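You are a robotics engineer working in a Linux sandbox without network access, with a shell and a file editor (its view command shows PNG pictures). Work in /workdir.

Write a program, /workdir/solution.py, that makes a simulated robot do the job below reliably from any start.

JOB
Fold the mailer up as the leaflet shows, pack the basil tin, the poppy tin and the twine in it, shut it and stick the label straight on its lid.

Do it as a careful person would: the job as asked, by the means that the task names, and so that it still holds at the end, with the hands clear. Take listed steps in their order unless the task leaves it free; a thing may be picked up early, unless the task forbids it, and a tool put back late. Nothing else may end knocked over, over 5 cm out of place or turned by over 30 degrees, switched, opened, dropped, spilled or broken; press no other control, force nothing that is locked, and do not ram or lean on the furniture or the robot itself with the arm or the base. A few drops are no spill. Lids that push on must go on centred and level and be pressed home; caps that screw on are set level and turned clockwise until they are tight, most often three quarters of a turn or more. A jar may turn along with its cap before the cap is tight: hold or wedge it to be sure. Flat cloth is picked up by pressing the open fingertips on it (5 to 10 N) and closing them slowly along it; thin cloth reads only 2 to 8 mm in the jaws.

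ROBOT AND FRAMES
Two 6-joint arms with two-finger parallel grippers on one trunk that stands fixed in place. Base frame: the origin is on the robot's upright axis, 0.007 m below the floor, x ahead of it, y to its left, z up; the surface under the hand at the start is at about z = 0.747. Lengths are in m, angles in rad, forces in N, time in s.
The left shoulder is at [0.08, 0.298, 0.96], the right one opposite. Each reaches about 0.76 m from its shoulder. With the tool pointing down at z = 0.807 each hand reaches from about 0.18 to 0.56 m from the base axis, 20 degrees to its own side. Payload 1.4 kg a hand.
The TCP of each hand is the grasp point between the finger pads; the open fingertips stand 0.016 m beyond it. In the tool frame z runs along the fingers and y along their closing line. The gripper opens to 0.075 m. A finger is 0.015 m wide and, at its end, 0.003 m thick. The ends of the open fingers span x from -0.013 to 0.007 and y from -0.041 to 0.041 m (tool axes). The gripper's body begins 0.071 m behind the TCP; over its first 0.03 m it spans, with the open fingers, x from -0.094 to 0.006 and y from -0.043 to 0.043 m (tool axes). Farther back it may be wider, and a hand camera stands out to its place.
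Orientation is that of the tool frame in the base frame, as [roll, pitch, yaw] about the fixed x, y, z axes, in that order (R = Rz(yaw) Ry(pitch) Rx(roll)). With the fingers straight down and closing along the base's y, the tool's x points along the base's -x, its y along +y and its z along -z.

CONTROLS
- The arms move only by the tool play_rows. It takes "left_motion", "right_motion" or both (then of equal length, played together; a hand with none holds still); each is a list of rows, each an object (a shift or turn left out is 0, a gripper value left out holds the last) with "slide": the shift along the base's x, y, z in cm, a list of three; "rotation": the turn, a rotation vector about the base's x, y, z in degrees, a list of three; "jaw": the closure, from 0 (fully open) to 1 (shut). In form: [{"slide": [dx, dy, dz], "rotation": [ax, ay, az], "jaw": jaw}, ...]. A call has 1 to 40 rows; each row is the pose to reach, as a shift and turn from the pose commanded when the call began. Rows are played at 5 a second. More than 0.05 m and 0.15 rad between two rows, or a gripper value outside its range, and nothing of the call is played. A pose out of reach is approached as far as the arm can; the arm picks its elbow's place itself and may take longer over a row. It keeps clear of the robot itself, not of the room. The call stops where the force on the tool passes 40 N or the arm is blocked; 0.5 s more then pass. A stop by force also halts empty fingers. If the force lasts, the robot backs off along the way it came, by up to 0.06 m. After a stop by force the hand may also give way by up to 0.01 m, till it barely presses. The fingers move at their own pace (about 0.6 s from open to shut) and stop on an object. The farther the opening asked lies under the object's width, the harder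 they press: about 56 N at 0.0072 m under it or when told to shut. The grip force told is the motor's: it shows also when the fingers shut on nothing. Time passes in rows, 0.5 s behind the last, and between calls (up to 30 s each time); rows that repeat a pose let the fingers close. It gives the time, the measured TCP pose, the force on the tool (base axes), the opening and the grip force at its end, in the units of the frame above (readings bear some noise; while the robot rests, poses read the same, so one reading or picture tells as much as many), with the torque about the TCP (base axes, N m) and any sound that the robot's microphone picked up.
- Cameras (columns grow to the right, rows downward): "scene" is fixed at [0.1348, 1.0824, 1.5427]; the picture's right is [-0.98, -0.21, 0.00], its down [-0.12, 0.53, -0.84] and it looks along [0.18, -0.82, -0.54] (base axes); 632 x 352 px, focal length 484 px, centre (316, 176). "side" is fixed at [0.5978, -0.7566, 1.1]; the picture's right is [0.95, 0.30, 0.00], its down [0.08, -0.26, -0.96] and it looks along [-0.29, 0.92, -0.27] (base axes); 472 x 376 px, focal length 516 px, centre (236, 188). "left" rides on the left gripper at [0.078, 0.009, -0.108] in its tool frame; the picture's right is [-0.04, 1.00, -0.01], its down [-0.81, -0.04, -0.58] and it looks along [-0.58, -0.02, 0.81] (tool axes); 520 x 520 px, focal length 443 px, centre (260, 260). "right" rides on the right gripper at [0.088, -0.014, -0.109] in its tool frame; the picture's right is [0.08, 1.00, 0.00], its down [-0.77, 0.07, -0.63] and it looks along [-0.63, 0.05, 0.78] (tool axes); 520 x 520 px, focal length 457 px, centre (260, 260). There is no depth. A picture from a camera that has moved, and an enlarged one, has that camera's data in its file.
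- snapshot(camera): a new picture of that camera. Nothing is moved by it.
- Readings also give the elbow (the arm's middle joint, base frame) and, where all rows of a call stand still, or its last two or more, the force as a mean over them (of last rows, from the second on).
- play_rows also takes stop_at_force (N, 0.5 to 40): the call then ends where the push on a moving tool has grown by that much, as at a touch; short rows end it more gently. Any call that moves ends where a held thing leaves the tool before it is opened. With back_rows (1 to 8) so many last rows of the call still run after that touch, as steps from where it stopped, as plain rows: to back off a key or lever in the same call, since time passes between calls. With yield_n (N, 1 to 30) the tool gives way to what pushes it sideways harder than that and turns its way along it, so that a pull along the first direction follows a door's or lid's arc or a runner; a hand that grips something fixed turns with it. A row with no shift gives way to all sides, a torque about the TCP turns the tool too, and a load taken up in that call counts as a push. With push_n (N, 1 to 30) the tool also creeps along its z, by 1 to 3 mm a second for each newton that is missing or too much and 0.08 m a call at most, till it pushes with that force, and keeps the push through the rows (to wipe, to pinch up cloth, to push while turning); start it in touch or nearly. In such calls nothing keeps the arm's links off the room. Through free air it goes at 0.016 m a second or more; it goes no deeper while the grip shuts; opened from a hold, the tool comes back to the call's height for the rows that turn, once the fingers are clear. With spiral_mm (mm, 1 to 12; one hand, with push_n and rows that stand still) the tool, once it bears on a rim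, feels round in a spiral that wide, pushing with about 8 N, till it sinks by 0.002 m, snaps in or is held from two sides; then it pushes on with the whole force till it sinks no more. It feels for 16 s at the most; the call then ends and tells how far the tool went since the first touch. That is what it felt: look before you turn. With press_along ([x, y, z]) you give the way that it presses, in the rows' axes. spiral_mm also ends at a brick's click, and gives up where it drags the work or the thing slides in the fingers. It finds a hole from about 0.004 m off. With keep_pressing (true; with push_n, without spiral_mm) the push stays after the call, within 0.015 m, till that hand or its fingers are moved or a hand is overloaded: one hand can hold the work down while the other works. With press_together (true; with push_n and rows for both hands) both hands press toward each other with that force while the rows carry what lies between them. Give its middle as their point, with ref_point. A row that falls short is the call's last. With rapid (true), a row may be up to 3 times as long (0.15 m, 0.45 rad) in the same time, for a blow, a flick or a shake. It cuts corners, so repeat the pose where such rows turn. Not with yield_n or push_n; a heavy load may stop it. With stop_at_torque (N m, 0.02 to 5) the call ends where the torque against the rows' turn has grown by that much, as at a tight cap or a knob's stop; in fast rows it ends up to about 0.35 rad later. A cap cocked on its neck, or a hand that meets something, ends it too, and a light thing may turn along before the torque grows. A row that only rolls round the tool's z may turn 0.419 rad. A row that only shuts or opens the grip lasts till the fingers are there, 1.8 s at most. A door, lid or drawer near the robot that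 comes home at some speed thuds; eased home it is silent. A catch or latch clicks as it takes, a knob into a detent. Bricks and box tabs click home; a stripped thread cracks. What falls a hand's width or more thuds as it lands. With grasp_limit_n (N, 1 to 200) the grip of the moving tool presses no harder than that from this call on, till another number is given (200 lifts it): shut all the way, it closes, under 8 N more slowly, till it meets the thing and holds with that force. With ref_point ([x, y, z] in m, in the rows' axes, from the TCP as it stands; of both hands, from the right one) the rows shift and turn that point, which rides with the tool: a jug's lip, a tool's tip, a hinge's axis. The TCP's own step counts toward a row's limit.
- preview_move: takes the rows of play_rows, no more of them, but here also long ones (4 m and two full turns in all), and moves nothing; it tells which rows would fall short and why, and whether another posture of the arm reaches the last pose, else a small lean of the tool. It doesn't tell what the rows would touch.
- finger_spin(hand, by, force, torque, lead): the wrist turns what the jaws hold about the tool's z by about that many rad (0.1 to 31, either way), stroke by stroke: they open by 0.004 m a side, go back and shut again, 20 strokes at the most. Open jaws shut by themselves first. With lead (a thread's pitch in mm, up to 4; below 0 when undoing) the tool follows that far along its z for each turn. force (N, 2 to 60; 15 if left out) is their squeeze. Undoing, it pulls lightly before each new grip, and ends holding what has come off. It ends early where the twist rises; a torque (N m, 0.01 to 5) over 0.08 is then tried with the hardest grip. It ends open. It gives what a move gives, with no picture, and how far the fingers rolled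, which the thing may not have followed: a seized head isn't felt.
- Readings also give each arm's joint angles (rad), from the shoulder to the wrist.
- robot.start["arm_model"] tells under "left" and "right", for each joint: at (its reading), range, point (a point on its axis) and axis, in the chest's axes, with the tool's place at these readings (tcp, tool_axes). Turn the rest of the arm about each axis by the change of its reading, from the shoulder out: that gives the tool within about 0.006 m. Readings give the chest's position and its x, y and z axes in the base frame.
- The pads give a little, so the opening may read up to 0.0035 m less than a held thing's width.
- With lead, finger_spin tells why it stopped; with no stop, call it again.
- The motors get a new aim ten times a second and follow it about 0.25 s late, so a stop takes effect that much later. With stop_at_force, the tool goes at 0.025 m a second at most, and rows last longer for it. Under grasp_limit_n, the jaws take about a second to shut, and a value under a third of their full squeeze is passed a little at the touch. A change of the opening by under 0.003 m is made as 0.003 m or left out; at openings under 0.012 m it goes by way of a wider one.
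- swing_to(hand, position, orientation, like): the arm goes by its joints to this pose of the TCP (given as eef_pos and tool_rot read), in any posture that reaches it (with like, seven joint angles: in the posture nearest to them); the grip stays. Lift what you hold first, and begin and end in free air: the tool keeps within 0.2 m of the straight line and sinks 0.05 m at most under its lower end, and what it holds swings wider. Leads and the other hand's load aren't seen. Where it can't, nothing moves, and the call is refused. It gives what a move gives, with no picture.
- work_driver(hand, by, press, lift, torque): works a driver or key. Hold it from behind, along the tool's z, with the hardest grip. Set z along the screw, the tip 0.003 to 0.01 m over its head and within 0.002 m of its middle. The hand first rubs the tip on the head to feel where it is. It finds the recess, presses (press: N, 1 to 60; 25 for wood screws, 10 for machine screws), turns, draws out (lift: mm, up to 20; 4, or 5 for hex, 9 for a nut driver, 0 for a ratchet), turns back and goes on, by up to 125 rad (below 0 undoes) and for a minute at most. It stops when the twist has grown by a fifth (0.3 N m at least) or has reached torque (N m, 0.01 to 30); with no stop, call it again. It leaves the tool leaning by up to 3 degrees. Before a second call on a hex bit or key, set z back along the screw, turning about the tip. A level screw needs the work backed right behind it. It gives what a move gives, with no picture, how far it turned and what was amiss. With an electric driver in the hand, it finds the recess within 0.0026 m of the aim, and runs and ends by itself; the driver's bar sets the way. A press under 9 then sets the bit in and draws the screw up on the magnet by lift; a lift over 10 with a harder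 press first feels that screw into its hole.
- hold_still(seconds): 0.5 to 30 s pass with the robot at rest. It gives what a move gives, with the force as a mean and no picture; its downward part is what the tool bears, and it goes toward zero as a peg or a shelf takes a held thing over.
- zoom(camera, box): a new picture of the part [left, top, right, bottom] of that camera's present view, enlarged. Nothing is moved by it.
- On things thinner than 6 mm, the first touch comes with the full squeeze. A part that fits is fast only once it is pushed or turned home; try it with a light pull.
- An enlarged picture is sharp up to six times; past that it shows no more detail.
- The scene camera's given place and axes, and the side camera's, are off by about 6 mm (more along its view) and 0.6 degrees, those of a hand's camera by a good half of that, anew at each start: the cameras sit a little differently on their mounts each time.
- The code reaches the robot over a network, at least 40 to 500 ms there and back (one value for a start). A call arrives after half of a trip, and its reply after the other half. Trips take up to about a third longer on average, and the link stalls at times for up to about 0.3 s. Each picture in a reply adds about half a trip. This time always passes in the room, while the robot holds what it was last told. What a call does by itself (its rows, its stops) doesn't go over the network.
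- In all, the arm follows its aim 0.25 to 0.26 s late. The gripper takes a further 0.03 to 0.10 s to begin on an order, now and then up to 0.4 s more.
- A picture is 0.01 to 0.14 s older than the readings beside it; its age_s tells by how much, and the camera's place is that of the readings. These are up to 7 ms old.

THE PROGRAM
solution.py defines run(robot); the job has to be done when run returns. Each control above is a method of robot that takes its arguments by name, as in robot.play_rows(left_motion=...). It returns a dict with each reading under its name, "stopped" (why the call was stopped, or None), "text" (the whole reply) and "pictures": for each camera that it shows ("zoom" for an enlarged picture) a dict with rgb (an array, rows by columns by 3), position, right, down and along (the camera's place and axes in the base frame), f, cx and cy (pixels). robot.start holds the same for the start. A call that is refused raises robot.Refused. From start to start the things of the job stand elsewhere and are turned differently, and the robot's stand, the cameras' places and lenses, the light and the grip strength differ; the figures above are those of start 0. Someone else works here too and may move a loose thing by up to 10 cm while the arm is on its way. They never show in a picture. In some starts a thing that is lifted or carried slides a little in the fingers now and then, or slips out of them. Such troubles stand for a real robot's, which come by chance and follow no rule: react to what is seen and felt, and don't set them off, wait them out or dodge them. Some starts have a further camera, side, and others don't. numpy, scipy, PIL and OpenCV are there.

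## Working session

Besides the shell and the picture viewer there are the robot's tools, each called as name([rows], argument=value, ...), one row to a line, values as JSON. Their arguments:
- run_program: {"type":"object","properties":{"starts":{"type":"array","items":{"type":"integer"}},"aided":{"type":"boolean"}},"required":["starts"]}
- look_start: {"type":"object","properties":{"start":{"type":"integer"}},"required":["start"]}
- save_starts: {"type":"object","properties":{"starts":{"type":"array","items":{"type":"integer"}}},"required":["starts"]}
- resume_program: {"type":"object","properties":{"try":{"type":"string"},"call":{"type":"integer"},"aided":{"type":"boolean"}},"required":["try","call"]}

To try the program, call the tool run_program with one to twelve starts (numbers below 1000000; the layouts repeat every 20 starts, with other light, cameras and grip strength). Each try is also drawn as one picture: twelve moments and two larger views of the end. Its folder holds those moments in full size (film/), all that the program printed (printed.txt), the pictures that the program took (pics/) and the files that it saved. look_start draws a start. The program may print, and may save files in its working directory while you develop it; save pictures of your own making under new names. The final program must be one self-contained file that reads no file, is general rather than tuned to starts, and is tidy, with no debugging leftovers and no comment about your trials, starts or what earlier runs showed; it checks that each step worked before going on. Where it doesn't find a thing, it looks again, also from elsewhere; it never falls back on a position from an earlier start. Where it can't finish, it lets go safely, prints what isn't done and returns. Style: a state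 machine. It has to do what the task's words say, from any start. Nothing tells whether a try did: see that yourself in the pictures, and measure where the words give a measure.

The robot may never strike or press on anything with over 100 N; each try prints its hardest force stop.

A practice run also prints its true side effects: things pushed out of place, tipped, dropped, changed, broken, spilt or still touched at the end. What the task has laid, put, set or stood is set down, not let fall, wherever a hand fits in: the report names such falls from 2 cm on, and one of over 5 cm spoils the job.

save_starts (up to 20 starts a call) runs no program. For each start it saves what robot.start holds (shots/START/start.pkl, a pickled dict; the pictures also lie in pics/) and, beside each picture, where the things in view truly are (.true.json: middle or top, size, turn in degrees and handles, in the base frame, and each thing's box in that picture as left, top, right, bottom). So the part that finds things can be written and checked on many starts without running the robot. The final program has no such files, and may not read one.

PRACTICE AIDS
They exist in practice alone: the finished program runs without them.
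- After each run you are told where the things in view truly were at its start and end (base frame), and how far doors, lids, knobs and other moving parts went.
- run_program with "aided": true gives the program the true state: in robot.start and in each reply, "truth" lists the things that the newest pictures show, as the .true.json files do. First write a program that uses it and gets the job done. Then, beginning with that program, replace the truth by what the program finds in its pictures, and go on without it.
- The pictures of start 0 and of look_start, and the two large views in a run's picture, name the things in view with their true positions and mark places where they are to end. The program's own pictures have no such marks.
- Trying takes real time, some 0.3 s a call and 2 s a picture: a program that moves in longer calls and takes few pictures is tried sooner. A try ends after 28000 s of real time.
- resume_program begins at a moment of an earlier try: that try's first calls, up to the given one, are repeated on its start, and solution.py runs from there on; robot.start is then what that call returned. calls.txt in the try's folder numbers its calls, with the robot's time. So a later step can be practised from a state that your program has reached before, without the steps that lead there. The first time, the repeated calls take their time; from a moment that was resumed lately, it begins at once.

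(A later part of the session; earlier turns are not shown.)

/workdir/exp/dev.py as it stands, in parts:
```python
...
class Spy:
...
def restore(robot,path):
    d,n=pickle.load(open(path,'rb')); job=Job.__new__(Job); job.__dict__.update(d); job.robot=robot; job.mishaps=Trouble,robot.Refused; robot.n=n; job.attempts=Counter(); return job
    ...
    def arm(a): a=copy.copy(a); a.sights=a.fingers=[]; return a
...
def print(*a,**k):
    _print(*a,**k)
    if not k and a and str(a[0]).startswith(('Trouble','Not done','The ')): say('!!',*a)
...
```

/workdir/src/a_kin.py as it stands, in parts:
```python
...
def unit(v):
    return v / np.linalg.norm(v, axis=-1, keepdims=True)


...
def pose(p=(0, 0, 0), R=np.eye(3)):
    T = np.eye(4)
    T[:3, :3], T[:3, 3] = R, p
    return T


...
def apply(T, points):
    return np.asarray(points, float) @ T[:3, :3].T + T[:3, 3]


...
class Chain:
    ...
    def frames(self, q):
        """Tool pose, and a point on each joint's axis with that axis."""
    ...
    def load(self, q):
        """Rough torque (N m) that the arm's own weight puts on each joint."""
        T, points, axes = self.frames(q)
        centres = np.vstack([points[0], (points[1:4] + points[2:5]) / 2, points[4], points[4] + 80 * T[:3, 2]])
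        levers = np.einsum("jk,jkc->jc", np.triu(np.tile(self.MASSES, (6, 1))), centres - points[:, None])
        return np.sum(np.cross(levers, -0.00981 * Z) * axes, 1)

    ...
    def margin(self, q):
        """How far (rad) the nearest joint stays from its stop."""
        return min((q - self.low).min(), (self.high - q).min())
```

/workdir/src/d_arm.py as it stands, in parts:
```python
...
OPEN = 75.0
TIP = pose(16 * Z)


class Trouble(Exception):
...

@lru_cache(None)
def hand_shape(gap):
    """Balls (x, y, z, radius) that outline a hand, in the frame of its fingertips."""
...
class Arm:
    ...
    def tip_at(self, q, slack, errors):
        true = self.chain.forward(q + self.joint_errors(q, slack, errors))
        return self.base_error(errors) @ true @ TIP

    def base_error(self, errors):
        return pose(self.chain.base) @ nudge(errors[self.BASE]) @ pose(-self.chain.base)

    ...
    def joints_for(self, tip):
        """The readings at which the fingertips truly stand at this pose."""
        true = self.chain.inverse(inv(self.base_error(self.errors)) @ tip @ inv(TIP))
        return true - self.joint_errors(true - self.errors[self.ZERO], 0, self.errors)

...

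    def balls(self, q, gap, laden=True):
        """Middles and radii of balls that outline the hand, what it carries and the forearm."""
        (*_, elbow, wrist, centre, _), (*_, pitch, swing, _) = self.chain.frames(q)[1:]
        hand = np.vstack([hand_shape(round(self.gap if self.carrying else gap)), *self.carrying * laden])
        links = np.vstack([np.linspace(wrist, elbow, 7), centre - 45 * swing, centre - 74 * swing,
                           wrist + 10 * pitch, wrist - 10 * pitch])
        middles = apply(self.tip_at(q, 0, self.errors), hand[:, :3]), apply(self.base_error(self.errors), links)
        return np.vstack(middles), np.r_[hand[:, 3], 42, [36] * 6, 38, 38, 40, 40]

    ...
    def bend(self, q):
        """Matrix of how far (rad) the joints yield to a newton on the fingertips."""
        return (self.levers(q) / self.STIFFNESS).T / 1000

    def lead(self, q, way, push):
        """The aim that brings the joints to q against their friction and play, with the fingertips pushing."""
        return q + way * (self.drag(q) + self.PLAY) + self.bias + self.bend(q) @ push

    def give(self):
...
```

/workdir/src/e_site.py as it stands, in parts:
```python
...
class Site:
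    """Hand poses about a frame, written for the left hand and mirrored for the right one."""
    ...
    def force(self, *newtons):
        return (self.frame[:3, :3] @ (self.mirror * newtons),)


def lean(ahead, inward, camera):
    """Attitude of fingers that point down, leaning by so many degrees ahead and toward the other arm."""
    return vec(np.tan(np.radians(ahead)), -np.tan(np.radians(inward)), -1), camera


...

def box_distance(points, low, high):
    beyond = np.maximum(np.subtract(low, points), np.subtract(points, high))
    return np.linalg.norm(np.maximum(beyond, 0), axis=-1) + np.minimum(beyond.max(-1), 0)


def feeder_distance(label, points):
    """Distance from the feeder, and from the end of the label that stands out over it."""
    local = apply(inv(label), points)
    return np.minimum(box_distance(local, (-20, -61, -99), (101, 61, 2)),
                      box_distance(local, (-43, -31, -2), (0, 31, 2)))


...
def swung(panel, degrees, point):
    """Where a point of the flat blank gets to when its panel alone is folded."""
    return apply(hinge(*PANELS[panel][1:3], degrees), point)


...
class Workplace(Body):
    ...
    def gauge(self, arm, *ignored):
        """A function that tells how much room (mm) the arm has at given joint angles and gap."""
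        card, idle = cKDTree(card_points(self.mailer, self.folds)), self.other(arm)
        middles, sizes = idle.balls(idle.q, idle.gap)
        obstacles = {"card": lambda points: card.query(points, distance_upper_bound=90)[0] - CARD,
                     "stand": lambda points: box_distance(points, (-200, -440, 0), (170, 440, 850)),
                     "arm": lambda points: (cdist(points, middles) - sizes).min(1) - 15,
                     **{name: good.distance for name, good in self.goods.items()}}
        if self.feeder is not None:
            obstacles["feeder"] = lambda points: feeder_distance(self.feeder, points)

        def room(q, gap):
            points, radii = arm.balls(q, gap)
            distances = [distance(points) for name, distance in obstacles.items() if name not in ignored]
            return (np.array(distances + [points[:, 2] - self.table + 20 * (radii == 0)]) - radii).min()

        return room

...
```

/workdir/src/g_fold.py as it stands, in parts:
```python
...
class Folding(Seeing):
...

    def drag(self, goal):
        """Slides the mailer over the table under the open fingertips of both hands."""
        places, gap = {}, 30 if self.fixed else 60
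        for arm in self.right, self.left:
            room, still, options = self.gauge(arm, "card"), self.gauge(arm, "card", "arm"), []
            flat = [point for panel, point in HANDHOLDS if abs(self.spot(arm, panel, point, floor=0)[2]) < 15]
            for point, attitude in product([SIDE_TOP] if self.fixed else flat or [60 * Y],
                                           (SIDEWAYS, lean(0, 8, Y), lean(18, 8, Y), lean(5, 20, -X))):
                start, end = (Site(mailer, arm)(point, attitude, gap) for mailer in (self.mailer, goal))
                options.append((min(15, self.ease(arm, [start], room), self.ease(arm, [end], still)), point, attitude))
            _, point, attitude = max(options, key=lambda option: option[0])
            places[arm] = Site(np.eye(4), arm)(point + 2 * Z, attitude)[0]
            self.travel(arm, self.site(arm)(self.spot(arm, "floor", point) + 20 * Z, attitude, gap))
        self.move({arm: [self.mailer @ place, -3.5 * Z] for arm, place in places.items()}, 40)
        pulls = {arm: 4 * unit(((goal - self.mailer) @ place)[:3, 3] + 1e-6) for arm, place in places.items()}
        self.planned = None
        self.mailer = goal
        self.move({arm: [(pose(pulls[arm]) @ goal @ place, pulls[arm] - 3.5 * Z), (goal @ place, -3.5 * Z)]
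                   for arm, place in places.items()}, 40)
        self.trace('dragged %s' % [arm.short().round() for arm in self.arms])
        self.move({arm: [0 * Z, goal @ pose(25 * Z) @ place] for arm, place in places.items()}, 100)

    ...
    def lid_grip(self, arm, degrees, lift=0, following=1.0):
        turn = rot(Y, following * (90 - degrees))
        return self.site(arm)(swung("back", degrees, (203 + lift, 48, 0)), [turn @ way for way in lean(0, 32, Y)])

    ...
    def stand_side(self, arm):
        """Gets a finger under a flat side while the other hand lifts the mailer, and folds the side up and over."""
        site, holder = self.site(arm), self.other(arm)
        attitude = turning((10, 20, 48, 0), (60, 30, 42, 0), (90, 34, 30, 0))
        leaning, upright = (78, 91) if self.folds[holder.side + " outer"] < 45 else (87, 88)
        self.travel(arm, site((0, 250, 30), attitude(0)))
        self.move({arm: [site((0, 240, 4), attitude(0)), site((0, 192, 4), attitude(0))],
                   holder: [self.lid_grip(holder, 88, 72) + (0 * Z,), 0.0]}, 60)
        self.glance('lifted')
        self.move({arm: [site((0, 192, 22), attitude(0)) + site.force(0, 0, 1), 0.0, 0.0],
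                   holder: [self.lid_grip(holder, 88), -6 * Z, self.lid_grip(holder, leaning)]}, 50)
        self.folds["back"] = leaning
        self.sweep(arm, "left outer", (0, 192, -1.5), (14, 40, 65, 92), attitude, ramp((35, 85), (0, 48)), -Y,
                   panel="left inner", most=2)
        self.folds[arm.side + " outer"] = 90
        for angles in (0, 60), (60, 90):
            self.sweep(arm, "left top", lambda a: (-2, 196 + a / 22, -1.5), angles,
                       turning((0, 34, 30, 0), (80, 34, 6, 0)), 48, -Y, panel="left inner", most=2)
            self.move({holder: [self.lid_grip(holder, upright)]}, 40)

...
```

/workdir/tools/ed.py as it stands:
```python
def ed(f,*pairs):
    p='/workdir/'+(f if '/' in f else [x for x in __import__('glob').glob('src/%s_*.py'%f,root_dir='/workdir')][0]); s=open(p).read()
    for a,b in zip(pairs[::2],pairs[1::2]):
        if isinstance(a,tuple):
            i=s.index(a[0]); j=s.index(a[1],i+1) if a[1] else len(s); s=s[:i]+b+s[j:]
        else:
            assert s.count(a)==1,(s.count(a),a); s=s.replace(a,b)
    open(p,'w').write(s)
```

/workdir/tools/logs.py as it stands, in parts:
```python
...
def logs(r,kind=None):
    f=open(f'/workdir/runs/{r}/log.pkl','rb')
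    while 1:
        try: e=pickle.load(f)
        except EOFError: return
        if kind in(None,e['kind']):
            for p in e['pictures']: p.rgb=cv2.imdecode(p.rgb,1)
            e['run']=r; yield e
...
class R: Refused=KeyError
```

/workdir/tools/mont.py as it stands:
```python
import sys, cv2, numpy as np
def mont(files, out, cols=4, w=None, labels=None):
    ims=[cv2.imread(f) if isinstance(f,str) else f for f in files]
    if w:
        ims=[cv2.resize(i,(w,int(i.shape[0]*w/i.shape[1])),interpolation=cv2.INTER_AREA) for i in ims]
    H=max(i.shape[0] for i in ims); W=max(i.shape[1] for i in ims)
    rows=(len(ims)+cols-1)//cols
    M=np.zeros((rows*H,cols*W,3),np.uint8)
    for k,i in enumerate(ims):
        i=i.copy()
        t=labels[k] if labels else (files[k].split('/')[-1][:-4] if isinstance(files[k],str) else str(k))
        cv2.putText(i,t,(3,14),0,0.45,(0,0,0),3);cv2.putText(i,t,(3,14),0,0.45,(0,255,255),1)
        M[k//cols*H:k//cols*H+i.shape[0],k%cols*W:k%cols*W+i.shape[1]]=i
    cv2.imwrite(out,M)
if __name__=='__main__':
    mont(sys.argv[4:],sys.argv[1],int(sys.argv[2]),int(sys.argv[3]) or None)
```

View /workdir/v/a.png

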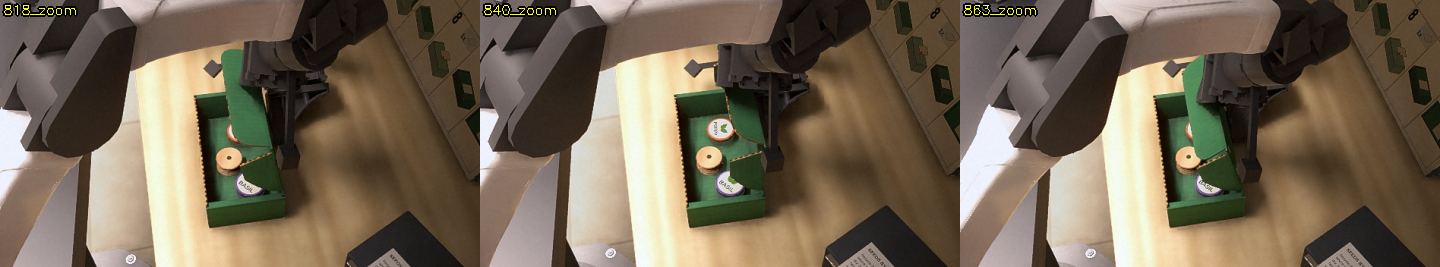

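```bash
cd /workdir; grep -h -A4 "outer 40" runs/092_start21[2-9]/trace.txt runs/092_start22[1-3]/trace.txt | grep "outer\|top\|inner\|drawn" | sed 's/^ *//' | tr '\n' ' ' | sed 's/\(left\|right\) outer/\n\1 outer/g; s/left top//g; s/right top//g; s/\(left\|right\) inner/|/g' | cut -c1-150; ls runs/092_start220 | grep RIGHT_SIDE | head -2; sed -n 484,487p runs/092_start220/calls.txt | cut -c1-150; ls runs/092_start220/pics | grep -c side; ./mk "STATE='/workdir/runs/092_start220/state_485_RIGHT_SIDE.pkl'; GLANCE='RIGHT_SIDE'; TRIES={'RIGHT_SIDE':1}; STOP='BASIL'; VIEW=['scene',(0,-80,50),380]"
```

```text
left outer 40:1.2/-4 65:0.4/-0 92:0.3/1  60:2.6/-1  90:2.5/-2 | 35:2.9/-0 70:2.7/3 drawn 8.6 30 [ 2. -2.  0.] 
right outer 40:1.2/-4 65:0.6/-1 92:0.5/-1  60:2.6/-1  90:2.5/-3 | 35:2.9/4 70:3.3/7 [453] ['stopped in row 2 (right hand): the held thing left the too
left outer 40:1.2/-2 65:0.9/-2 92:0.4/1  60:2.6/-3  90:2.5/-1 | 35:2.9/2 70:3.1/4 [392] ['stopped in row 1 (left hand): the held thing left the tool']
right outer 40:1.2/-2 65:0.8/-2 92:0.5/1  60:2.6/-0  90:2.5/-4 | 35:2.9/-1 70:2.7/4 
left outer 40:1.2/-2 65:0.8/-2 92:0.3/1  60:2.6/-1  90:2.5/-2 | 35:2.9/1 70:3.0/3 
right outer 40:1.2/-1 65:1.0/-2 92:0.7/0  60:2.6/-3  90:2.5/-4 | 35:2.9/0 70:2.8/4 [466] ['stopped in row 1 (right hand): the held thing left the tool
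left outer 40:1.2/-2 65:0.9/-1 92:0.7/0  60:2.6/-0  90:2.5/-1 | 35:2.9/-1 70:2.5/6 drawn 8.9 26 [2. 1. 1.] 
right outer 40:1.2/-3 65:1.0/-2 92:0.7/-4  60:2.6/-3  90:2.5/-3 | 35:2.9/2 70:3.0/7 
left outer 40:1.2/-2 65:0.8/-1 92:0.5/-0  60:2.6/-1  90:2.5/-1 | 35:2.9/5 70:3.5/7 
right outer 40:1.2/-2 65:0.7/0 92:0.8/-0  60:2.6/-0  90:2.5/-3 | 35:2.9/-2 70:2.6/4 
left outer 40:1.2/-1 65:1.0/-0 92:1.0/-0  60:2.6/-1  90:2.5/-0 | 35:2.9/-2 70:2.5/4 drawn 8.7 34 [ 2. -1.  1.] 
right outer 40:1.2/-3 65:0.6/-1 92:0.4/1  60:2.6/-2  90:2.5/-4 | 35:2.9/-1 70:2.6/4 
left outer 40:1.2/-2 65:0.7/-0 92:0.6/0  60:2.6/0  90:2.5/-1 | 35:2.9/1 70:2.9/4 
right outer 40:1.2/-2 65:0.9/-2 92:0.6/-1  60:2.6/-3  90:2.5/-4 | 35:2.9/1 70:2.9/5 drawn 9.0 20 [2. 0. 2.] 
left outer 40:1.2/-2 65:0.8/-0 92:0.7/-1  60:2.6/-2  90:2.5/-0 | 35:2.9/1 70:2.9/5 
right outer 40:1.2/1 65:1.4/-5 92:0.7/-2  60:2.6/-1  90:2.5/-5 | 35:2.9/1 70:2.9/5 
left outer 40:1.2/-3 65:0.7/-1 92:0.5/-1  60:2.6/-2  90:2.5/1 | 35:2.9/3 70:3.2/8 
right outer 40:1.2/-4 65:0.7/-0 92:0.6/-2  60:2.6/-0  90:2.5/-4 | 35:2.9/-1 70:2.7/4 
left outer 40:1.2/-2 65:0.9/-1 92:0.7/-0  60:2.6/-1  90:2.5/-0 | 35:2.9/2 70:3.0/5 
right outer 40:1.2/-2 65:0.9/-1 92:0.6/1  60:2.6/-1  90:2.5/-5 | 35:2.9/-0 70:2.8/3 
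state_485_RIGHT_SIDE.pkl
state_521_RIGHT_SIDE.pkl
484 1192.8 s snapshot
485 1193.6 s snapshot
486 1199.0 s play_rows
487 1201.0 s play_rows
2
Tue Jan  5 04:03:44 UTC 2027
```

resume_program(try="092_start220", call=485, aided=true)

```text
start 220: the program ran to its end; ended at 1330 s after 53 calls; force stops 0; side effects: none; picture: runs/094_start220/film.png
truly, at the start (base frame, m): mailer middle [0.306, 0.013, 0.749], turned -95.0 degrees; basil tin middle [0.525, 0.293, 0.756], turned -100.0 degrees; mailer inside top [0.31, 0.013, 0.75], turned -95.0 degrees; poppy tin middle [0.252, 0.364, 0.756], turned 78.0 degrees; twine middle [0.325, 0.318, 0.757], turned 119.0 degrees; label middle [0.506, -0.265, 0.822], turned -91.0 degrees; mailer left inner wall middle [0.322, 0.205, 0.749], turned to 0.0 degrees (shut 90.0, open 0.0); mailer right outer wall middle [0.296, -0.117, 0.749], turned to -0.0 degrees (shut 90.0, open 0.0); mailer right front ear middle [0.217, -0.103, 0.749], turned to -0.0 degrees (shut 90.0, open 0.0); mailer left wall top middle [0.319, 0.175, 0.749], turned to 0.0 degrees (shut 90.0, open 0.0); mailer front wall middle [0.225, 0.02, 0.749], turned to -0.0 degrees (shut 90.0, open 0.0); mailer right wall top middle [0.294, -0.148, 0.749], turned to 0.0 degrees (shut 90.0, open 0.0); mailer left outer wall middle [0.317, 0.144, 0.749], turned to -0.0 degrees (shut 90.0, open 0.0); mailer right back ear middle [0.376, -0.116, 0.749], turned to 0.0 degrees (shut 90.0, open 0.0); mailer right inner wall middle [0.291, -0.178, 0.749], turned to 0.0 degrees (shut 90.0, open 0.0); mailer left front ear middle [0.236, 0.143, 0.749], turned to -0.0 degrees (shut 90.0, open 0.0)
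truly, at the end (base frame, m): mailer middle [0.441, 0.026, 0.749], turned -101.0 degrees; basil tin middle [0.458, 0.371, 0.756], turned -103.0 degrees; mailer inside top [0.445, 0.025, 0.75], turned -101.0 degrees; poppy tin middle [0.252, 0.364, 0.756], turned 78.0 degrees; twine middle [0.559, 0.366, 0.757], turned -121.0 degrees; label middle [0.506, -0.265, 0.822], turned -91.0 degrees; mailer left lid wing middle [0.51, 0.125, 0.857], turned to 14.4 degrees (shut 90.0, open 0.0); mailer right lid wing middle [0.471, -0.095, 0.857], turned to 0.1 degrees (shut 90.0, open 0.0); mailer left wall top middle [0.461, 0.124, 0.804], turned to 86.1 degrees (shut 90.0, open 0.0); mailer tuck flap middle [0.488, 0.016, 0.932], turned to 12.0 degrees (shut 90.0, open 0.0); mailer left front ear middle [0.431, 0.13, 0.775], turned to 89.5 degrees (shut 90.0, open 0.0); mailer right front ear middle [0.39, -0.071, 0.775], turned to 78.2 degrees (shut 90.0, open 0.0); mailer left outer wall middle [0.461, 0.127, 0.776], turned to 89.5 degrees (shut 90.0, open 0.0); mailer left inner wall middle [0.46, 0.12, 0.777], turned to 93.1 degrees (shut 90.0, open 0.0); mailer right inner wall middle [0.403, -0.16, 0.769], turned to 1.0 degrees (shut 90.0, open 0.0); mailer right wall top middle [0.409, -0.132, 0.762], turned to 0.8 degrees (shut 90.0, open 0.0)
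truly, parts that move: mailer left inner wall turns from 90 (shut) to 0 (open) degrees: 0 at the start, 0 to 110.2 on the way, 93.1 at the end; mailer right outer wall turns from 90 (shut) to 0 (open) degrees: -0 at the start, -0 to 47.9 on the way, 12.8 at the end; mailer right front ear turns from 90 (shut) to 0 (open) degrees: -0 at the start, -75.8 to 141.3 on the way, 78.2 at the end; mailer left wall top turns from 90 (shut) to 0 (open) degrees: 0 at the start, -0.1 to 98.7 on the way, 86.1 at the end; mailer front wall turns from 90 (shut) to 0 (open) degrees: -0 at the start, -0 to 160.3 on the way, 90.4 at the end; mailer right wall top turns from 90 (shut) to 0 (open) degrees: 0 at the start, -0.3 to 13.2 on the way, 0.8 at the end; mailer left outer wall turns from 90 (shut) to 0 (open) degrees: -0 at the start, -0.1 to 90.5 on the way, 89.5 at the end; mailer right back ear turns from 90 (shut) to 0 (open) degrees: 0 at the start, -3.4 to 153.6 on the way, 84.1 at the end
RIGHT_SIDE2
```

```bash
cd /workdir; cat runs/094_start220/trace.txt | cut -c1-170; P=runs/094_start220/pics; python3 tools/mont.py v/a.png 3 480 $(ls $P/*zoom.png | head -6)
```

```text
RIGHT_SIDE #0 call 485 t 0
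    lid gap 2.5
  fit [495] 0.96 moved 4 -1 0.5  | err 0.0 0.5 -0.0 
  lifted [499] d [29 15 25] 3.6 tilt[6] RFE=77 LW=14 RBE=84 LT=86
  right outer 40 [502] d [25 20 13] 4.7 tilt[15] Fl=16 RI=12 RT=13 RO=19 L=7
  right outer 65 [504] d [27 17 16] 7.7 tilt[20] Fl=21 RI=4 RT=5 RFE=84 RO=48
  right outer 92 [506] d [26 14 28] 10.7 tilt[27] Fl=24 RFE=79 RT=1 RO=29 RI=1 L=12 F=88
    right outer 40:1.2/-1 65:1.0/-1 92:0.9/2
  right top 60 [508] d [19 11 24] 9.6 tilt[22] Fl=30 RFE=76 RO=8 F=91 L=4
    right top 60:2.6/-4
  right top 90 [511] d [13 13 24] 7.6 tilt[22] Fl=24 RO=11 L=7
    right top 90:2.5/-18
  right inner 35 [514] d [14 13 10] 7.6 tilt[15] RO=7 L=1 B=89
  right inner 70 [516] d [19 12  7] 9.6 tilt[11] Fl=22 L=-1
    right inner 35:2.9/-13 70:1.8/-0
    drawn 8.0 0 [22. -0. 11.]
  fit [524] 0.37 moved 16 16 4.8 B=79 RT=25 | err -3.9 -3.2 2.1 Fl=3/18 B=79/91
  fit [527] 0.52 moved 21 18 2.7 L=-12 Fl=18 RFE=-2 RBE=91 RO=12 RT=9 | err 1.7 -1.0 0.0 L=-12/3 RFE=-2/78
  fit [532] 0.51 moved -3 -0 -0.4 RFE=6 | err -4.5 -2.0 0.3 L=-10/3 RFE=6/78 RT=11/1
  fit [538] 0.86 moved -10 4 0.1 L=-1 | err 2.8 0.8 -0.4 Fl=20/12 RFE=5/78 RT=8/1
RIGHT_SIDE #1 call 538 t 1328
```

View /workdir/v/a.png

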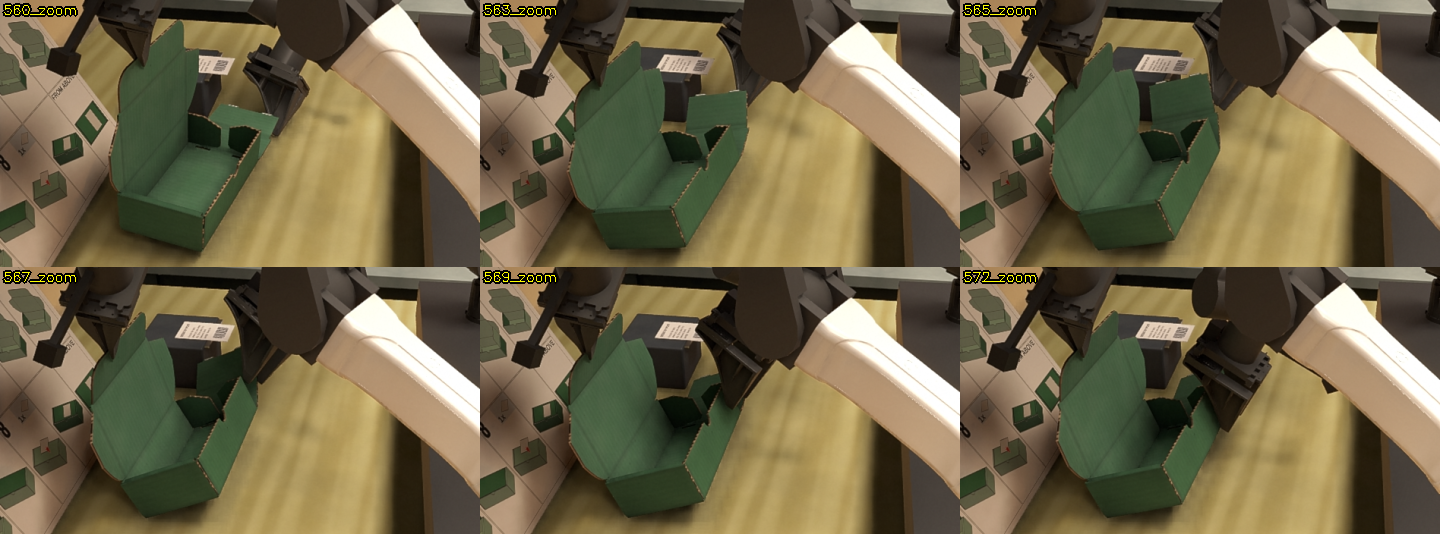

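```bash
cd /workdir; grep -H "  lifted\|outer 40 \[\|outer 92 \[" runs/0[6-9]*/trace.txt | cut -c6-110 | tail -50; sed -n 486,503p runs/094_start220/calls.txt | tr '\n' ';'; python3 - <<'E'
import pickle,sys
exec(open('tools/logs.py').read())
E
cat tools/logs.py
```

```text
070_start11/trace.txt:  lifted [287] d [-9 -5 60] -1.6 tilt[17] L=-0 B=71
094_start220/trace.txt:  lifted [499] d [29 15 25] 3.6 tilt[6] RFE=77 LW=14 RBE=84 LT=86
094_start220/trace.txt:  right outer 40 [502] d [25 20 13] 4.7 tilt[15] Fl=16 RI=12 RT=13 RO=19 L=7
094_start220/trace.txt:  right outer 92 [506] d [26 14 28] 10.7 tilt[27] Fl=24 RFE=79 RT=1 RO=29 RI=1 L=1
486 1198.4 s play_rows;487 1200.5 s play_rows;488 1202.0 s play_rows;489 1206.1 s play_rows;490 1212.4 s play_rows;491 1215.7 s play_rows;492 1221.6 s play_rows;493 1223.3 s hold_still;494 1223.9 s snapshot;495 1224.7 s snapshot;496 1231.9 s play_rows;497 1235.5 s play_rows;498 1236.0 s snapshot;499 1236.9 s zoom;500 1241.2 s play_rows;501 1244.0 s play_rows;502 1244.5 s zoom;503 1247.2 s play_rows;exec(open('/workdir/tools/load.py').read()); exec(open('/workdir/exp/dev.py').read())
def logs(r,kind=None):
    f=open(f'/workdir/runs/{r}/log.pkl','rb')
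    while 1:
        try: e=pickle.load(f)
        except EOFError: return
        if kind in(None,e['kind']):
            for p in e['pictures']: p.rgb=cv2.imdecode(p.rgb,1)
            e['run']=r; yield e
def sheet(images,cols,w,path='/workdir/v/a.png',tags=None):
    ims=[cv2.resize(i,(w,int(i.shape[0]*w/i.shape[1])),interpolation=cv2.INTER_AREA) for i in images]; h=max(i.shape[0] for i in ims)
    out=np.zeros((-(-len(ims)//cols)*h,cols*w,3),np.uint8)
    for k,i in enumerate(ims):
        i=np.ascontiguousarray(i if i.ndim==3 else np.dstack([i]*3))
        if tags: cv2.putText(i,str(tags[k]),(2,12),0,.4,(255,255,0))
        out[k//cols*h:k//cols*h+i.shape[0],k%cols*w:k%cols*w+w]=i
    cv2.imwrite(path,out[...,::-1])
class R: Refused=KeyError
```

```bash
cd /workdir; for r in 213 222 223; do grep -B4 -A5 "a move was stopped" runs/092_start$r/trace.txt | cut -c1-170; echo; done; python3 - <<'E'
import json,glob,numpy as np
for s in range(20):
    P={}
    for f in glob.glob(f'/workdir/shots/{s}/pics/*.true.json'):
        d=json.load(open(f)); d=d if isinstance(d,list) else d.get('things',d)
        for t in d:
            if t['name'] in('basil tin','poppy tin','twine'): P[t['name']]=t['centre']
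    print(s,[(int(1000*p[0]),int(1000*p[1]),int(1000*np.hypot(p[0]-.08,p[1]-.298))) for p in P.values()],end='; ')
E
```

```text
    drawn 8.7 30 [3. 0. 1.]
  [452] ["left hand row 8 (row 8: the arm would meet the robot's body; short by 0.004 m and 0.017 rad)"]
  fit [460] 0.86 moved -10 -2 -0.7 LO=90 LT=80 | err 1.8 0.7 0.1 LT=80/70
  [471] ['stopped in row 2 (left hand): the force on the tool passed its limit at 43 N (the readings are from after the stop)']
!! Trouble in closing the left side: a move was stopped: stopped in row 2 (left hand): the force on the tool passed its limit at 43 N (the readings are from after the sto
  fit [484] 0.80 moved 1 -1 -5.7 B=74 LO=84 | err 2.5 1.4 -0.2 LI=99/58 LT=80/53 LO=84/39
LEFT_SIDE #2 call 484 t 998
    lid gap 2.5
  fit [494] 0.65 moved -8 -4 -0.5 B=85 | err 1.7 -0.6 0.1 LI=99/58 LT=80/53
  fit [498] 0.65 moved 0 0 0.1  | err 2.0 -0.1 0.2 LI=99/58 LT=79/53
  [509] ['stopped in row 2 (left hand): the force on the tool passed its limit at 47 N (the readings are from after the stop)']
!! Trouble in closing the left side: a move was stopped: stopped in row 2 (left hand): the force on the tool passed its limit at 47 N (the readings are from after the sto
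  fit [522] 0.54 moved 18 -9 -11.7 B=79 | err 13.9 6.3 -4.1 LI=99/57 LT=79/53 RT=6/-0 LO=81/39 F=90/87 B=79/72
  fit [528] 0.97 moved -12 -6 4.1 B=71 LFE=88 LO=37 LT=35 LI=78 | err 1.5 1.0 -0.0 LI=78/57 LT=35/53
LEFT_SIDE #3 call 528 t 1084
    unsettled [531] [ 6. -3.  1.] [ 4. -0.  7.] q [ 0.3  0.8  1.2  1.1 -0.5 -1. ] lag [ -9.  26. -22.  11. -15. -11.] F [-7. -1. -0.]
    lid gap 2.2

  [515] ['left hand row 1 (row 1: the arm would meet the other arm; short by 0.029 m and 0.087 rad)']
  [517] ['left hand row 1 (row 1: the arm would meet the other arm; short by 0.036 m and 0.087 rad)']
  [521] force l [-15.   4.  31.]
  [522] ['stopped in row 2 (left hand): the force on the tool passed its limit at 44 N (the readings are from after the stop)']
!! Trouble in closing the left side: a move was stopped: stopped in row 2 (left hand): the force on the tool passed its limit at 44 N (the readings are from after the sto
  fit [535] 0.58 moved 8 0 -8.5 B=78 | err 8.5 0.5 -2.2 LI=99/61 LT=80/53 LO=91/41 B=78/72
LEFT_SIDE #1 call 535 t 1095
    lid gap 2.3
  fit [545] 0.70 moved 4 1 -0.6 B=88 | err 3.0 -1.1 -0.2 LI=99/61 LT=80/53
  fit [549] 0.70 moved -1 -1 0.0  | err 2.5 -1.6 -0.0 LI=99/61 LT=80/53
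  [560] ['stopped in row 2 (left hand): the force on the tool passed its limit at 44 N (the readings are from after the stop)']
!! Trouble in closing the left side: a move was stopped: stopped in row 2 (left hand): the force on the tool passed its limit at 44 N (the readings are from after the sto
  fit [573] 0.47 moved 14 -8 -13.8 B=81 | err 16.0 3.0 -4.6 LI=99/61 LT=80/53 RFE=71/78 RBE=75/82 LO=91/40 F=84/88 B=81/73
  fit [579] 0.96 moved -14 -5 4.5 B=71 LO=38 LT=40 LI=75 | err 1.6 -0.8 -0.1 LI=75/61 LT=40/53
LEFT_SIDE #2 call 579 t 1183
    lid gap 2.3
  fit [589] 0.94 moved 3 0 -0.6 B=87 | err 2.2 -1.4 -0.1 LI=76/61 LT=42/53

BASIL #0 call 494 t 974
  goods [498] b[391 341]err[2 8] t[489 311]err[2 7]
  goods [501] b[390 341]err[1 8] t[493 310]err[7 5]
  [508] ['stopped in row 2 (left hand): the force on the tool passed its limit at 42 N (the readings are from after the stop)']
!! Trouble in packing the basil tin: a move was stopped: stopped in row 2 (left hand): the force on the tool passed its limit at 42 N (the readings are from after the sto
    left travel spare -3 ends 16 147
  fit [518] 0.95 moved 0 -0 -0.1  | err -0.4 4.2 -0.4 
BASIL #1 call 518 t 1021
  goods [522] b[390 340]err[1 7] t[488 311]err[2 6]
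  goods [525] b[390 341]err[1 8] t[493 311]err[7 6]

0 [(525, 293, 445), (252, 364, 184), (325, 318, 245)]; 1 [(491, 324, 411), (601, 297, 521), (254, 337, 178)]; 2 [(609, 255, 530), (466, 165, 408), (560, 115, 513)]; 3 [(578, 253, 500), (679, 151, 616), (607, 117, 557)]; 4 [(489, 293, 409), (461, 413, 397), (321, 371, 251)]; 5 [(513, 257, 434), (556, 124, 506), (555, 344, 477)]; 6 [(440, 577, 455), (520, 435, 460), (451, 350, 374)]; 7 [(343, 53, 359), (516, 36, 508), (598, 68, 566)]; 8 [(263, 258, 187), (381, 295, 301), (615, 238, 538)]; 9 [(422, 430, 366), (454, 338, 376), (303, 492, 295)]; 10 [(210, 276, 131), (580, 314, 500), (401, 288, 321)]; 11 [(692, 145, 630), (630, 215, 556), (678, 315, 598)]; 12 [(480, 193, 413), (599, 181, 532), (672, 340, 593)]; 13 [(364, 215, 295), (584, 275, 504), (550, 153, 491)]; 14 [(427, 345, 350), (471, 236, 395), (628, 292, 548)]; 15 [(363, 410, 304), (622, 295, 542), (519, 220, 445)]; 16 [(514, 418, 450), (342, 429, 292), (350, 486, 329)]; 17 [(497, 281, 417), (445, 327, 366), (657, 223, 581)]; 18 [(616, 107, 569), (483, 222, 410), (652, 163, 587)]; 19 [(541, 153, 483), (426, 274, 346), (466, 162, 409)]; 
```

```bash
cd /workdir; ./show 092_start222 LEFT_SIDE "LEFT_SIDE #1" 140 | head -24; ./show 092_start213 LEFT_SIDE "LEFT_SIDE #2" 140 | head -22; grep -h "would meet" runs/092_*/trace.txt | sed 's/.*\(left\|right\) hand.*would meet \([^;]*\);.*/\1 \2/' | sort | uniq -c; for r in runs/092_*; do awk '/^[A-Z_]+ #/{s=$1} /would meet/{print s, ($0~/other arm/?"arm":"body")}' $r/trace.txt; done | sort | uniq -c;  for r in runs/092_*; do tail -1 $r/printed.txt | grep -o "[A-Z_]*[0-9]" | tr '\n' ' '; echo -n '| '; done
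```

```text
LEFT_SIDE #0 call 419 t 882
 fit [429] 0.94 moved -9 -5 -0.6 B=86 | 
 left outer 40:1.2/-3 65:0.7/-1 92:0.5/-1
 left top 60:2.6/-2
 left top 90:2.5/1
 left inner 35:2.9/3 70:3.2/8
 again 10.1
 drawn 9.9 13 [5. 1. 3.]
 fit [450] 0.79 moved -7 -11 -1.1 LO=90 LT=80 LI=99 |
 [454] ['left hand row 1 (row 1: the arm would meet the other arm; short by 0.012 m and 0.035 rad)']
 [457] ['left hand row 1 (row 1: the arm would meet the other arm; short by 0.026 m and 0.07 rad)']
 drawn 8.6 30 [ 2. -1. 2.]
 fit [474] 0.85 moved -1 -0 0.0 |
 [479] ['left hand row 1 (row 1: the arm would meet the other arm; short by 0.024 m and 0.017 rad)']
 [481] ['left hand row 1 (row 1: the arm would meet the other arm; short by 0.04 m and 0.087 rad)']
 [483] ['left hand row 1 (row 1: the arm would meet the other arm; short by 0.026 m and 0.07 rad)']
 [485] ['left hand row 1 (row 1: the arm would meet the other arm; short by 0.025 m and 0.07 rad)']
 [487] ['left hand row 1 (row 1: the arm would meet the other arm; short by 0.028 m and 0.087 rad)']
 [489] ['left hand row 1 (row 1: the arm would meet the other arm; short by 0.041 m and 0.122 rad)']
 [491] ['left hand row 1 (row 1: the arm would meet the other arm; short by 0.041 m and 0.122 rad)']
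 [493] ['left hand row 1 (row 1: the arm would meet the other arm; short by 0.041 m and 0.122 rad)']
 [495] ['left hand row 1 (row 1: the arm would meet the other arm; short by 0.05 m and 0.14 rad)']
 [497] ['left hand row 1 (row 1: the arm would meet the other arm; short by 0.046 m and 0.14 rad)']
 [499] ['left hand row 1 (row 1: the arm would meet the other arm; short by 0.047 m and 0.14 rad)']
LEFT_SIDE #0 call 362 t 732
 fit [372] 0.97 moved -21 -2 -0.9 B=81 L=6 | 
 fit [378] 0.97 moved -5 -1 0.6 | 
 left outer 40:1.2/-2 65:0.9/-2 92:0.4/1
 left top 60:2.6/-3
 left top 90:2.5/-1
 left inner 35:2.9/2 70:3.1/4
 drawn 8.4 46 [ 2. -0. 1.]
 fit [401] 0.85 moved -7 -6 -0.2 LO=90 LT=76 LI=99 | LFE=77/90
 unsettled [405] [ 3. -6. 2.] [ 3. -4. 2.]
 drawn 8.7 32 [ 2. -0. 2.]
 [417] ["left hand row 8 (row 8: the arm would meet the robot's body; short by 0.005 m and 0.017 rad)"]
 fit [425] 0.92 moved -0 -0 0.2 LO=48 LT=22 |
 fit [431] 0.95 moved -2 -6 -0.4 B=72 |
LEFT_SIDE #1 call 431 t 880
 fit [441] 0.94 moved -8 -1 -0.4 B=85 |
 left outer 80:1.9/-3 92:2.0/5
 left inner 35:2.9/-10 70:1.8/-8
 drawn 8.7 30 [3. 0. 1.]
 [452] ["left hand row 8 (row 8: the arm would meet the robot's body; short by 0.004 m and 0.017 rad)"]
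 fit [460] 0.86 moved -10 -2 -0.7 LO=90 LT=80 |
 [471] ['stopped in row 2 (left hand): the force on the tool passed its limit at 43 N (the readings are from after the stop)']
     22 left the other arm
     63 left the robot's body
     24 right the robot's body
     38 BACK body
      7 FIND body
      7 FRONT body
     22 LEFT_SIDE arm
     18 LEFT_SIDE body
     17 RIGHT_SIDE body
CLEAR2 LIFT3 RIGHT_SIDE2 TWINE3 WING2 | LIFT2 LEFT_SIDE4 | CLEAR2 LIFT2 FRONT2 BACK4 | CLEAR3 LIFT2 | CLEAR2 LIFT2 | CLEAR3 LIFT2 WING2 SHUT3 | CLEAR3 LIFT2 FRONT2 | CLEAR3 LIFT2 FRONT2 | CLEAR2 LIFT2 FRONT2 RIGHT_SIDE9 | CLEAR2 LIFT2 | CLEAR3 LIFT2 LEFT_SIDE3 | CLEAR3 LIFT2 BASIL2 POPPY7 | 
```

```bash
cd /workdir; python3 - <<'E'
exec(open('tools/ed.py').read())
ed('d','''TIP = pose(16 * Z)
''','''TIP = pose(16 * Z)
STAND = (-200, -440, 0), (166, 440, 850)
''',
'''@lru_cache(None)
def hand_shape''','''def box_distance(points, low, high):
    beyond = np.maximum(np.subtract(low, points), np.subtract(points, high))
    return np.linalg.norm(np.maximum(beyond, 0), axis=-1) + np.minimum(beyond.max(-1), 0)


@lru_cache(None)
def hand_shape''',
('    def balls(self','    def drag(self'),'''    def balls(self, q, gap, laden=True, true=True):
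        """Middles and radii of balls that outline the hand, what it carries and the forearm; truly, or as read."""
        (*_, elbow, wrist, centre, _), (*_, pitch, swing, _) = self.chain.frames(q)[1:]
        hand = np.vstack([hand_shape(round(self.gap if self.carrying else gap)), *self.carrying * laden])
        links = np.vstack([np.linspace(wrist, elbow, 7), centre - 45 * swing, centre - 74 * swing,
                           wrist + 10 * pitch, wrist - 10 * pitch])
        errors = true * self.errors
        middles = apply(self.tip_at(q, 0, errors), hand[:, :3]), apply(self.base_error(errors), links)
        return np.vstack(middles), np.r_[hand[:, 3], 42, [36] * 6, 38, 38, 40, 40]

    def stand_room(self, q):
        """How far the arm is from the robot's stand, going by the readings as the robot's own guard does."""
        points, radii = self.balls(q, self.gap, true=False)
        return (box_distance(points, *STAND) - radii).min()

''',
'''        return q + way * (self.drag(q) + self.PLAY) + self.bias + self.bend(q) @ push
''','''        free, strain = q + way * (self.drag(q) + self.PLAY) + self.bias, self.bend(q) @ push
        aims = (free + share * strain for share in np.linspace(1, 0.1, 19 * push.any()))
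        return next((aim for aim in aims if self.stand_room(aim) > 3), free)
''')
ed('e',('def box_distance','def feeder_distance'),'',
'box_distance(points, (-200, -440, 0), (170, 440, 850))','box_distance(points, *STAND) - 2',
'''            return (np.array(distances + [points[:, 2] - self.table + 20 * (radii == 0)]) - radii).min()
''','''            distances.append(points[:, 2] - self.table + 20 * (radii == 0))
            return min((np.array(distances) - radii).min(), arm.stand_room(q) - 4)
''')
E
./mk "" >/dev/null; cat > /tmp/t.py <<'E'
exec(open('tools/logs.py').read()); import glob
for r in range(212,224):
    f=sorted(glob.glob(f'runs/092_start{r}/state_*_BACK.pkl'))[0]; job=restore(R(),f); arm=job.left; out=[]
    for sh in (0,15,30,45):
        site=Site(pose(sh*X)@job.stations['back'],arm); rooms=[];m=[]
        for a in (25,60,90,115,132,143):
            tip=swung('back',a,(168,72,-8)); q=arm.joints_for(site(tip,lean(0,62,-X))[0]); way=unit(np.cross(-Y,tip-54*X))
            rooms.append((arm.stand_room(q),arm.stand_room(q+arm.bend(q)@site.force(*(4*way))[0]))); m.append(arm.chain.margin(q))
        rooms=np.array(rooms); out.append('%d/%d(%d) m%.2f'%(rooms[-1,0],rooms[:,1].min(),rooms[:,1].argmin(),min(m)))
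    print(r,job.stations['back'][:2,3].round(),out)
job=restore(R(),sorted(glob.glob('runs/092_start222/state_*_LEFT_SIDE.pkl'))[1])
for r in (222,213,215,216,218):
  job=restore(R(),sorted(glob.glob(f'runs/092_start{r}/state_*_RIGHT_SIDE.pkl'))[0]); L,H=job.arms
  qh=H.joints_for(job.lid_grip(H,91)[0]); qh=qh+H.bend(qh)@(-6*Z); P,rp=H.balls(qh,0,true=False); o=[]
  for att in ((10,15),(18,15),(25,15),(18,25),(18,5)):
    q=L.joints_for(job.site(L)((0,96,70),lean(*att,Y),40)[0]); Q,rq=L.balls(q,40,true=False); D=cdist(Q,P)-rq[:,None]-rp; i,j=np.unravel_index(D.argmin(),D.shape); o.append('%s %d (%d,%d) m%.2f'%(att,D.min(),i-len(Q),j-len(P),L.chain.margin(q)))
  print(r,o)
E
python3 /tmp/t.py
```

```text
212 [336. -15.] ['22/12(5) m0.50', '36/24(5) m0.50', '50/38(5) m0.50', '64/52(5) m0.50']
213 [336. -15.] ['10/-1(5) m0.51', '24/12(5) m0.50', '39/26(5) m0.50', '54/40(5) m0.50']
214 [336.  10.] ['-7/-13(5) m0.40', '5/-6(5) m0.46', '19/7(5) m0.48', '34/21(5) m0.48']
215 [336.  35.] ['11/1(5) m0.51', '25/13(5) m0.51', '39/27(5) m0.51', '53/41(5) m0.51']
216 [336.  75.] ['13/3(5) m0.46', '27/17(5) m0.46', '42/31(5) m0.46', '56/45(5) m0.46']
217 [336. -15.] ['13/6(5) m0.47', '25/14(5) m0.47', '38/26(5) m0.47', '51/39(5) m0.47']
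218 [336.  -5.] ['21/11(5) m0.47', '35/23(5) m0.47', '49/37(5) m0.47', '63/51(5) m0.47']
219 [336.  10.] ['18/12(5) m0.48', '28/19(5) m0.50', '39/29(5) m0.50', '52/41(5) m0.50']
220 [336.  10.] ['22/13(5) m0.48', '34/23(5) m0.48', '47/36(5) m0.48', '61/49(5) m0.48']
221 [336.  10.] ['16/9(5) m0.48', '27/18(5) m0.48', '40/29(5) m0.47', '53/42(5) m0.47']
222 [336. 110.] ['19/12(5) m0.50', '31/23(5) m0.50', '44/35(5) m0.50', '58/48(5) m0.50']
223 [336. -15.] ['19/7(5) m0.50', '33/20(5) m0.50', '47/34(5) m0.49', '61/49(5) m0.49']
222 ['(10, 15) 24 (-3,-42) m0.94', '(18, 15) 23 (-3,-35) m1.08', '(25, 15) 26 (-3,-35) m1.02', '(18, 25) 51 (-35,-68) m1.02', '(18, 5) -13 (-3,-35) m0.98']
213 ['(10, 15) 32 (-3,-35) m1.04', '(18, 15) 32 (-3,-35) m1.02', '(25, 15) 39 (-3,-35) m0.91', '(18, 25) 50 (-40,-68) m0.90', '(18, 5) -1 (-3,-35) m1.07']
215 ['(10, 15) 36 (-3,-42) m0.94', '(18, 15) 37 (-3,-35) m0.86', '(25, 15) 37 (-3,-35) m0.74', '(18, 25) 48 (-35,-68) m0.79', '(18, 5) 0 (-3,-35) m0.96']
216 ['(10, 15) 41 (-35,-68) m0.57', '(18, 15) 48 (-40,-92) m0.58', '(25, 15) 54 (-40,-92) m0.59', '(18, 25) 54 (-40,-68) m0.49', '(18, 5) 33 (-3,-35) m0.67']
218 ['(10, 15) 40 (-3,-42) m0.93', '(18, 15) 39 (-3,-40) m0.99', '(25, 15) 42 (-3,-35) m1.00', '(18, 25) 58 (-35,-68) m0.94', '(18, 5) 5 (-3,-35) m0.99']
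```

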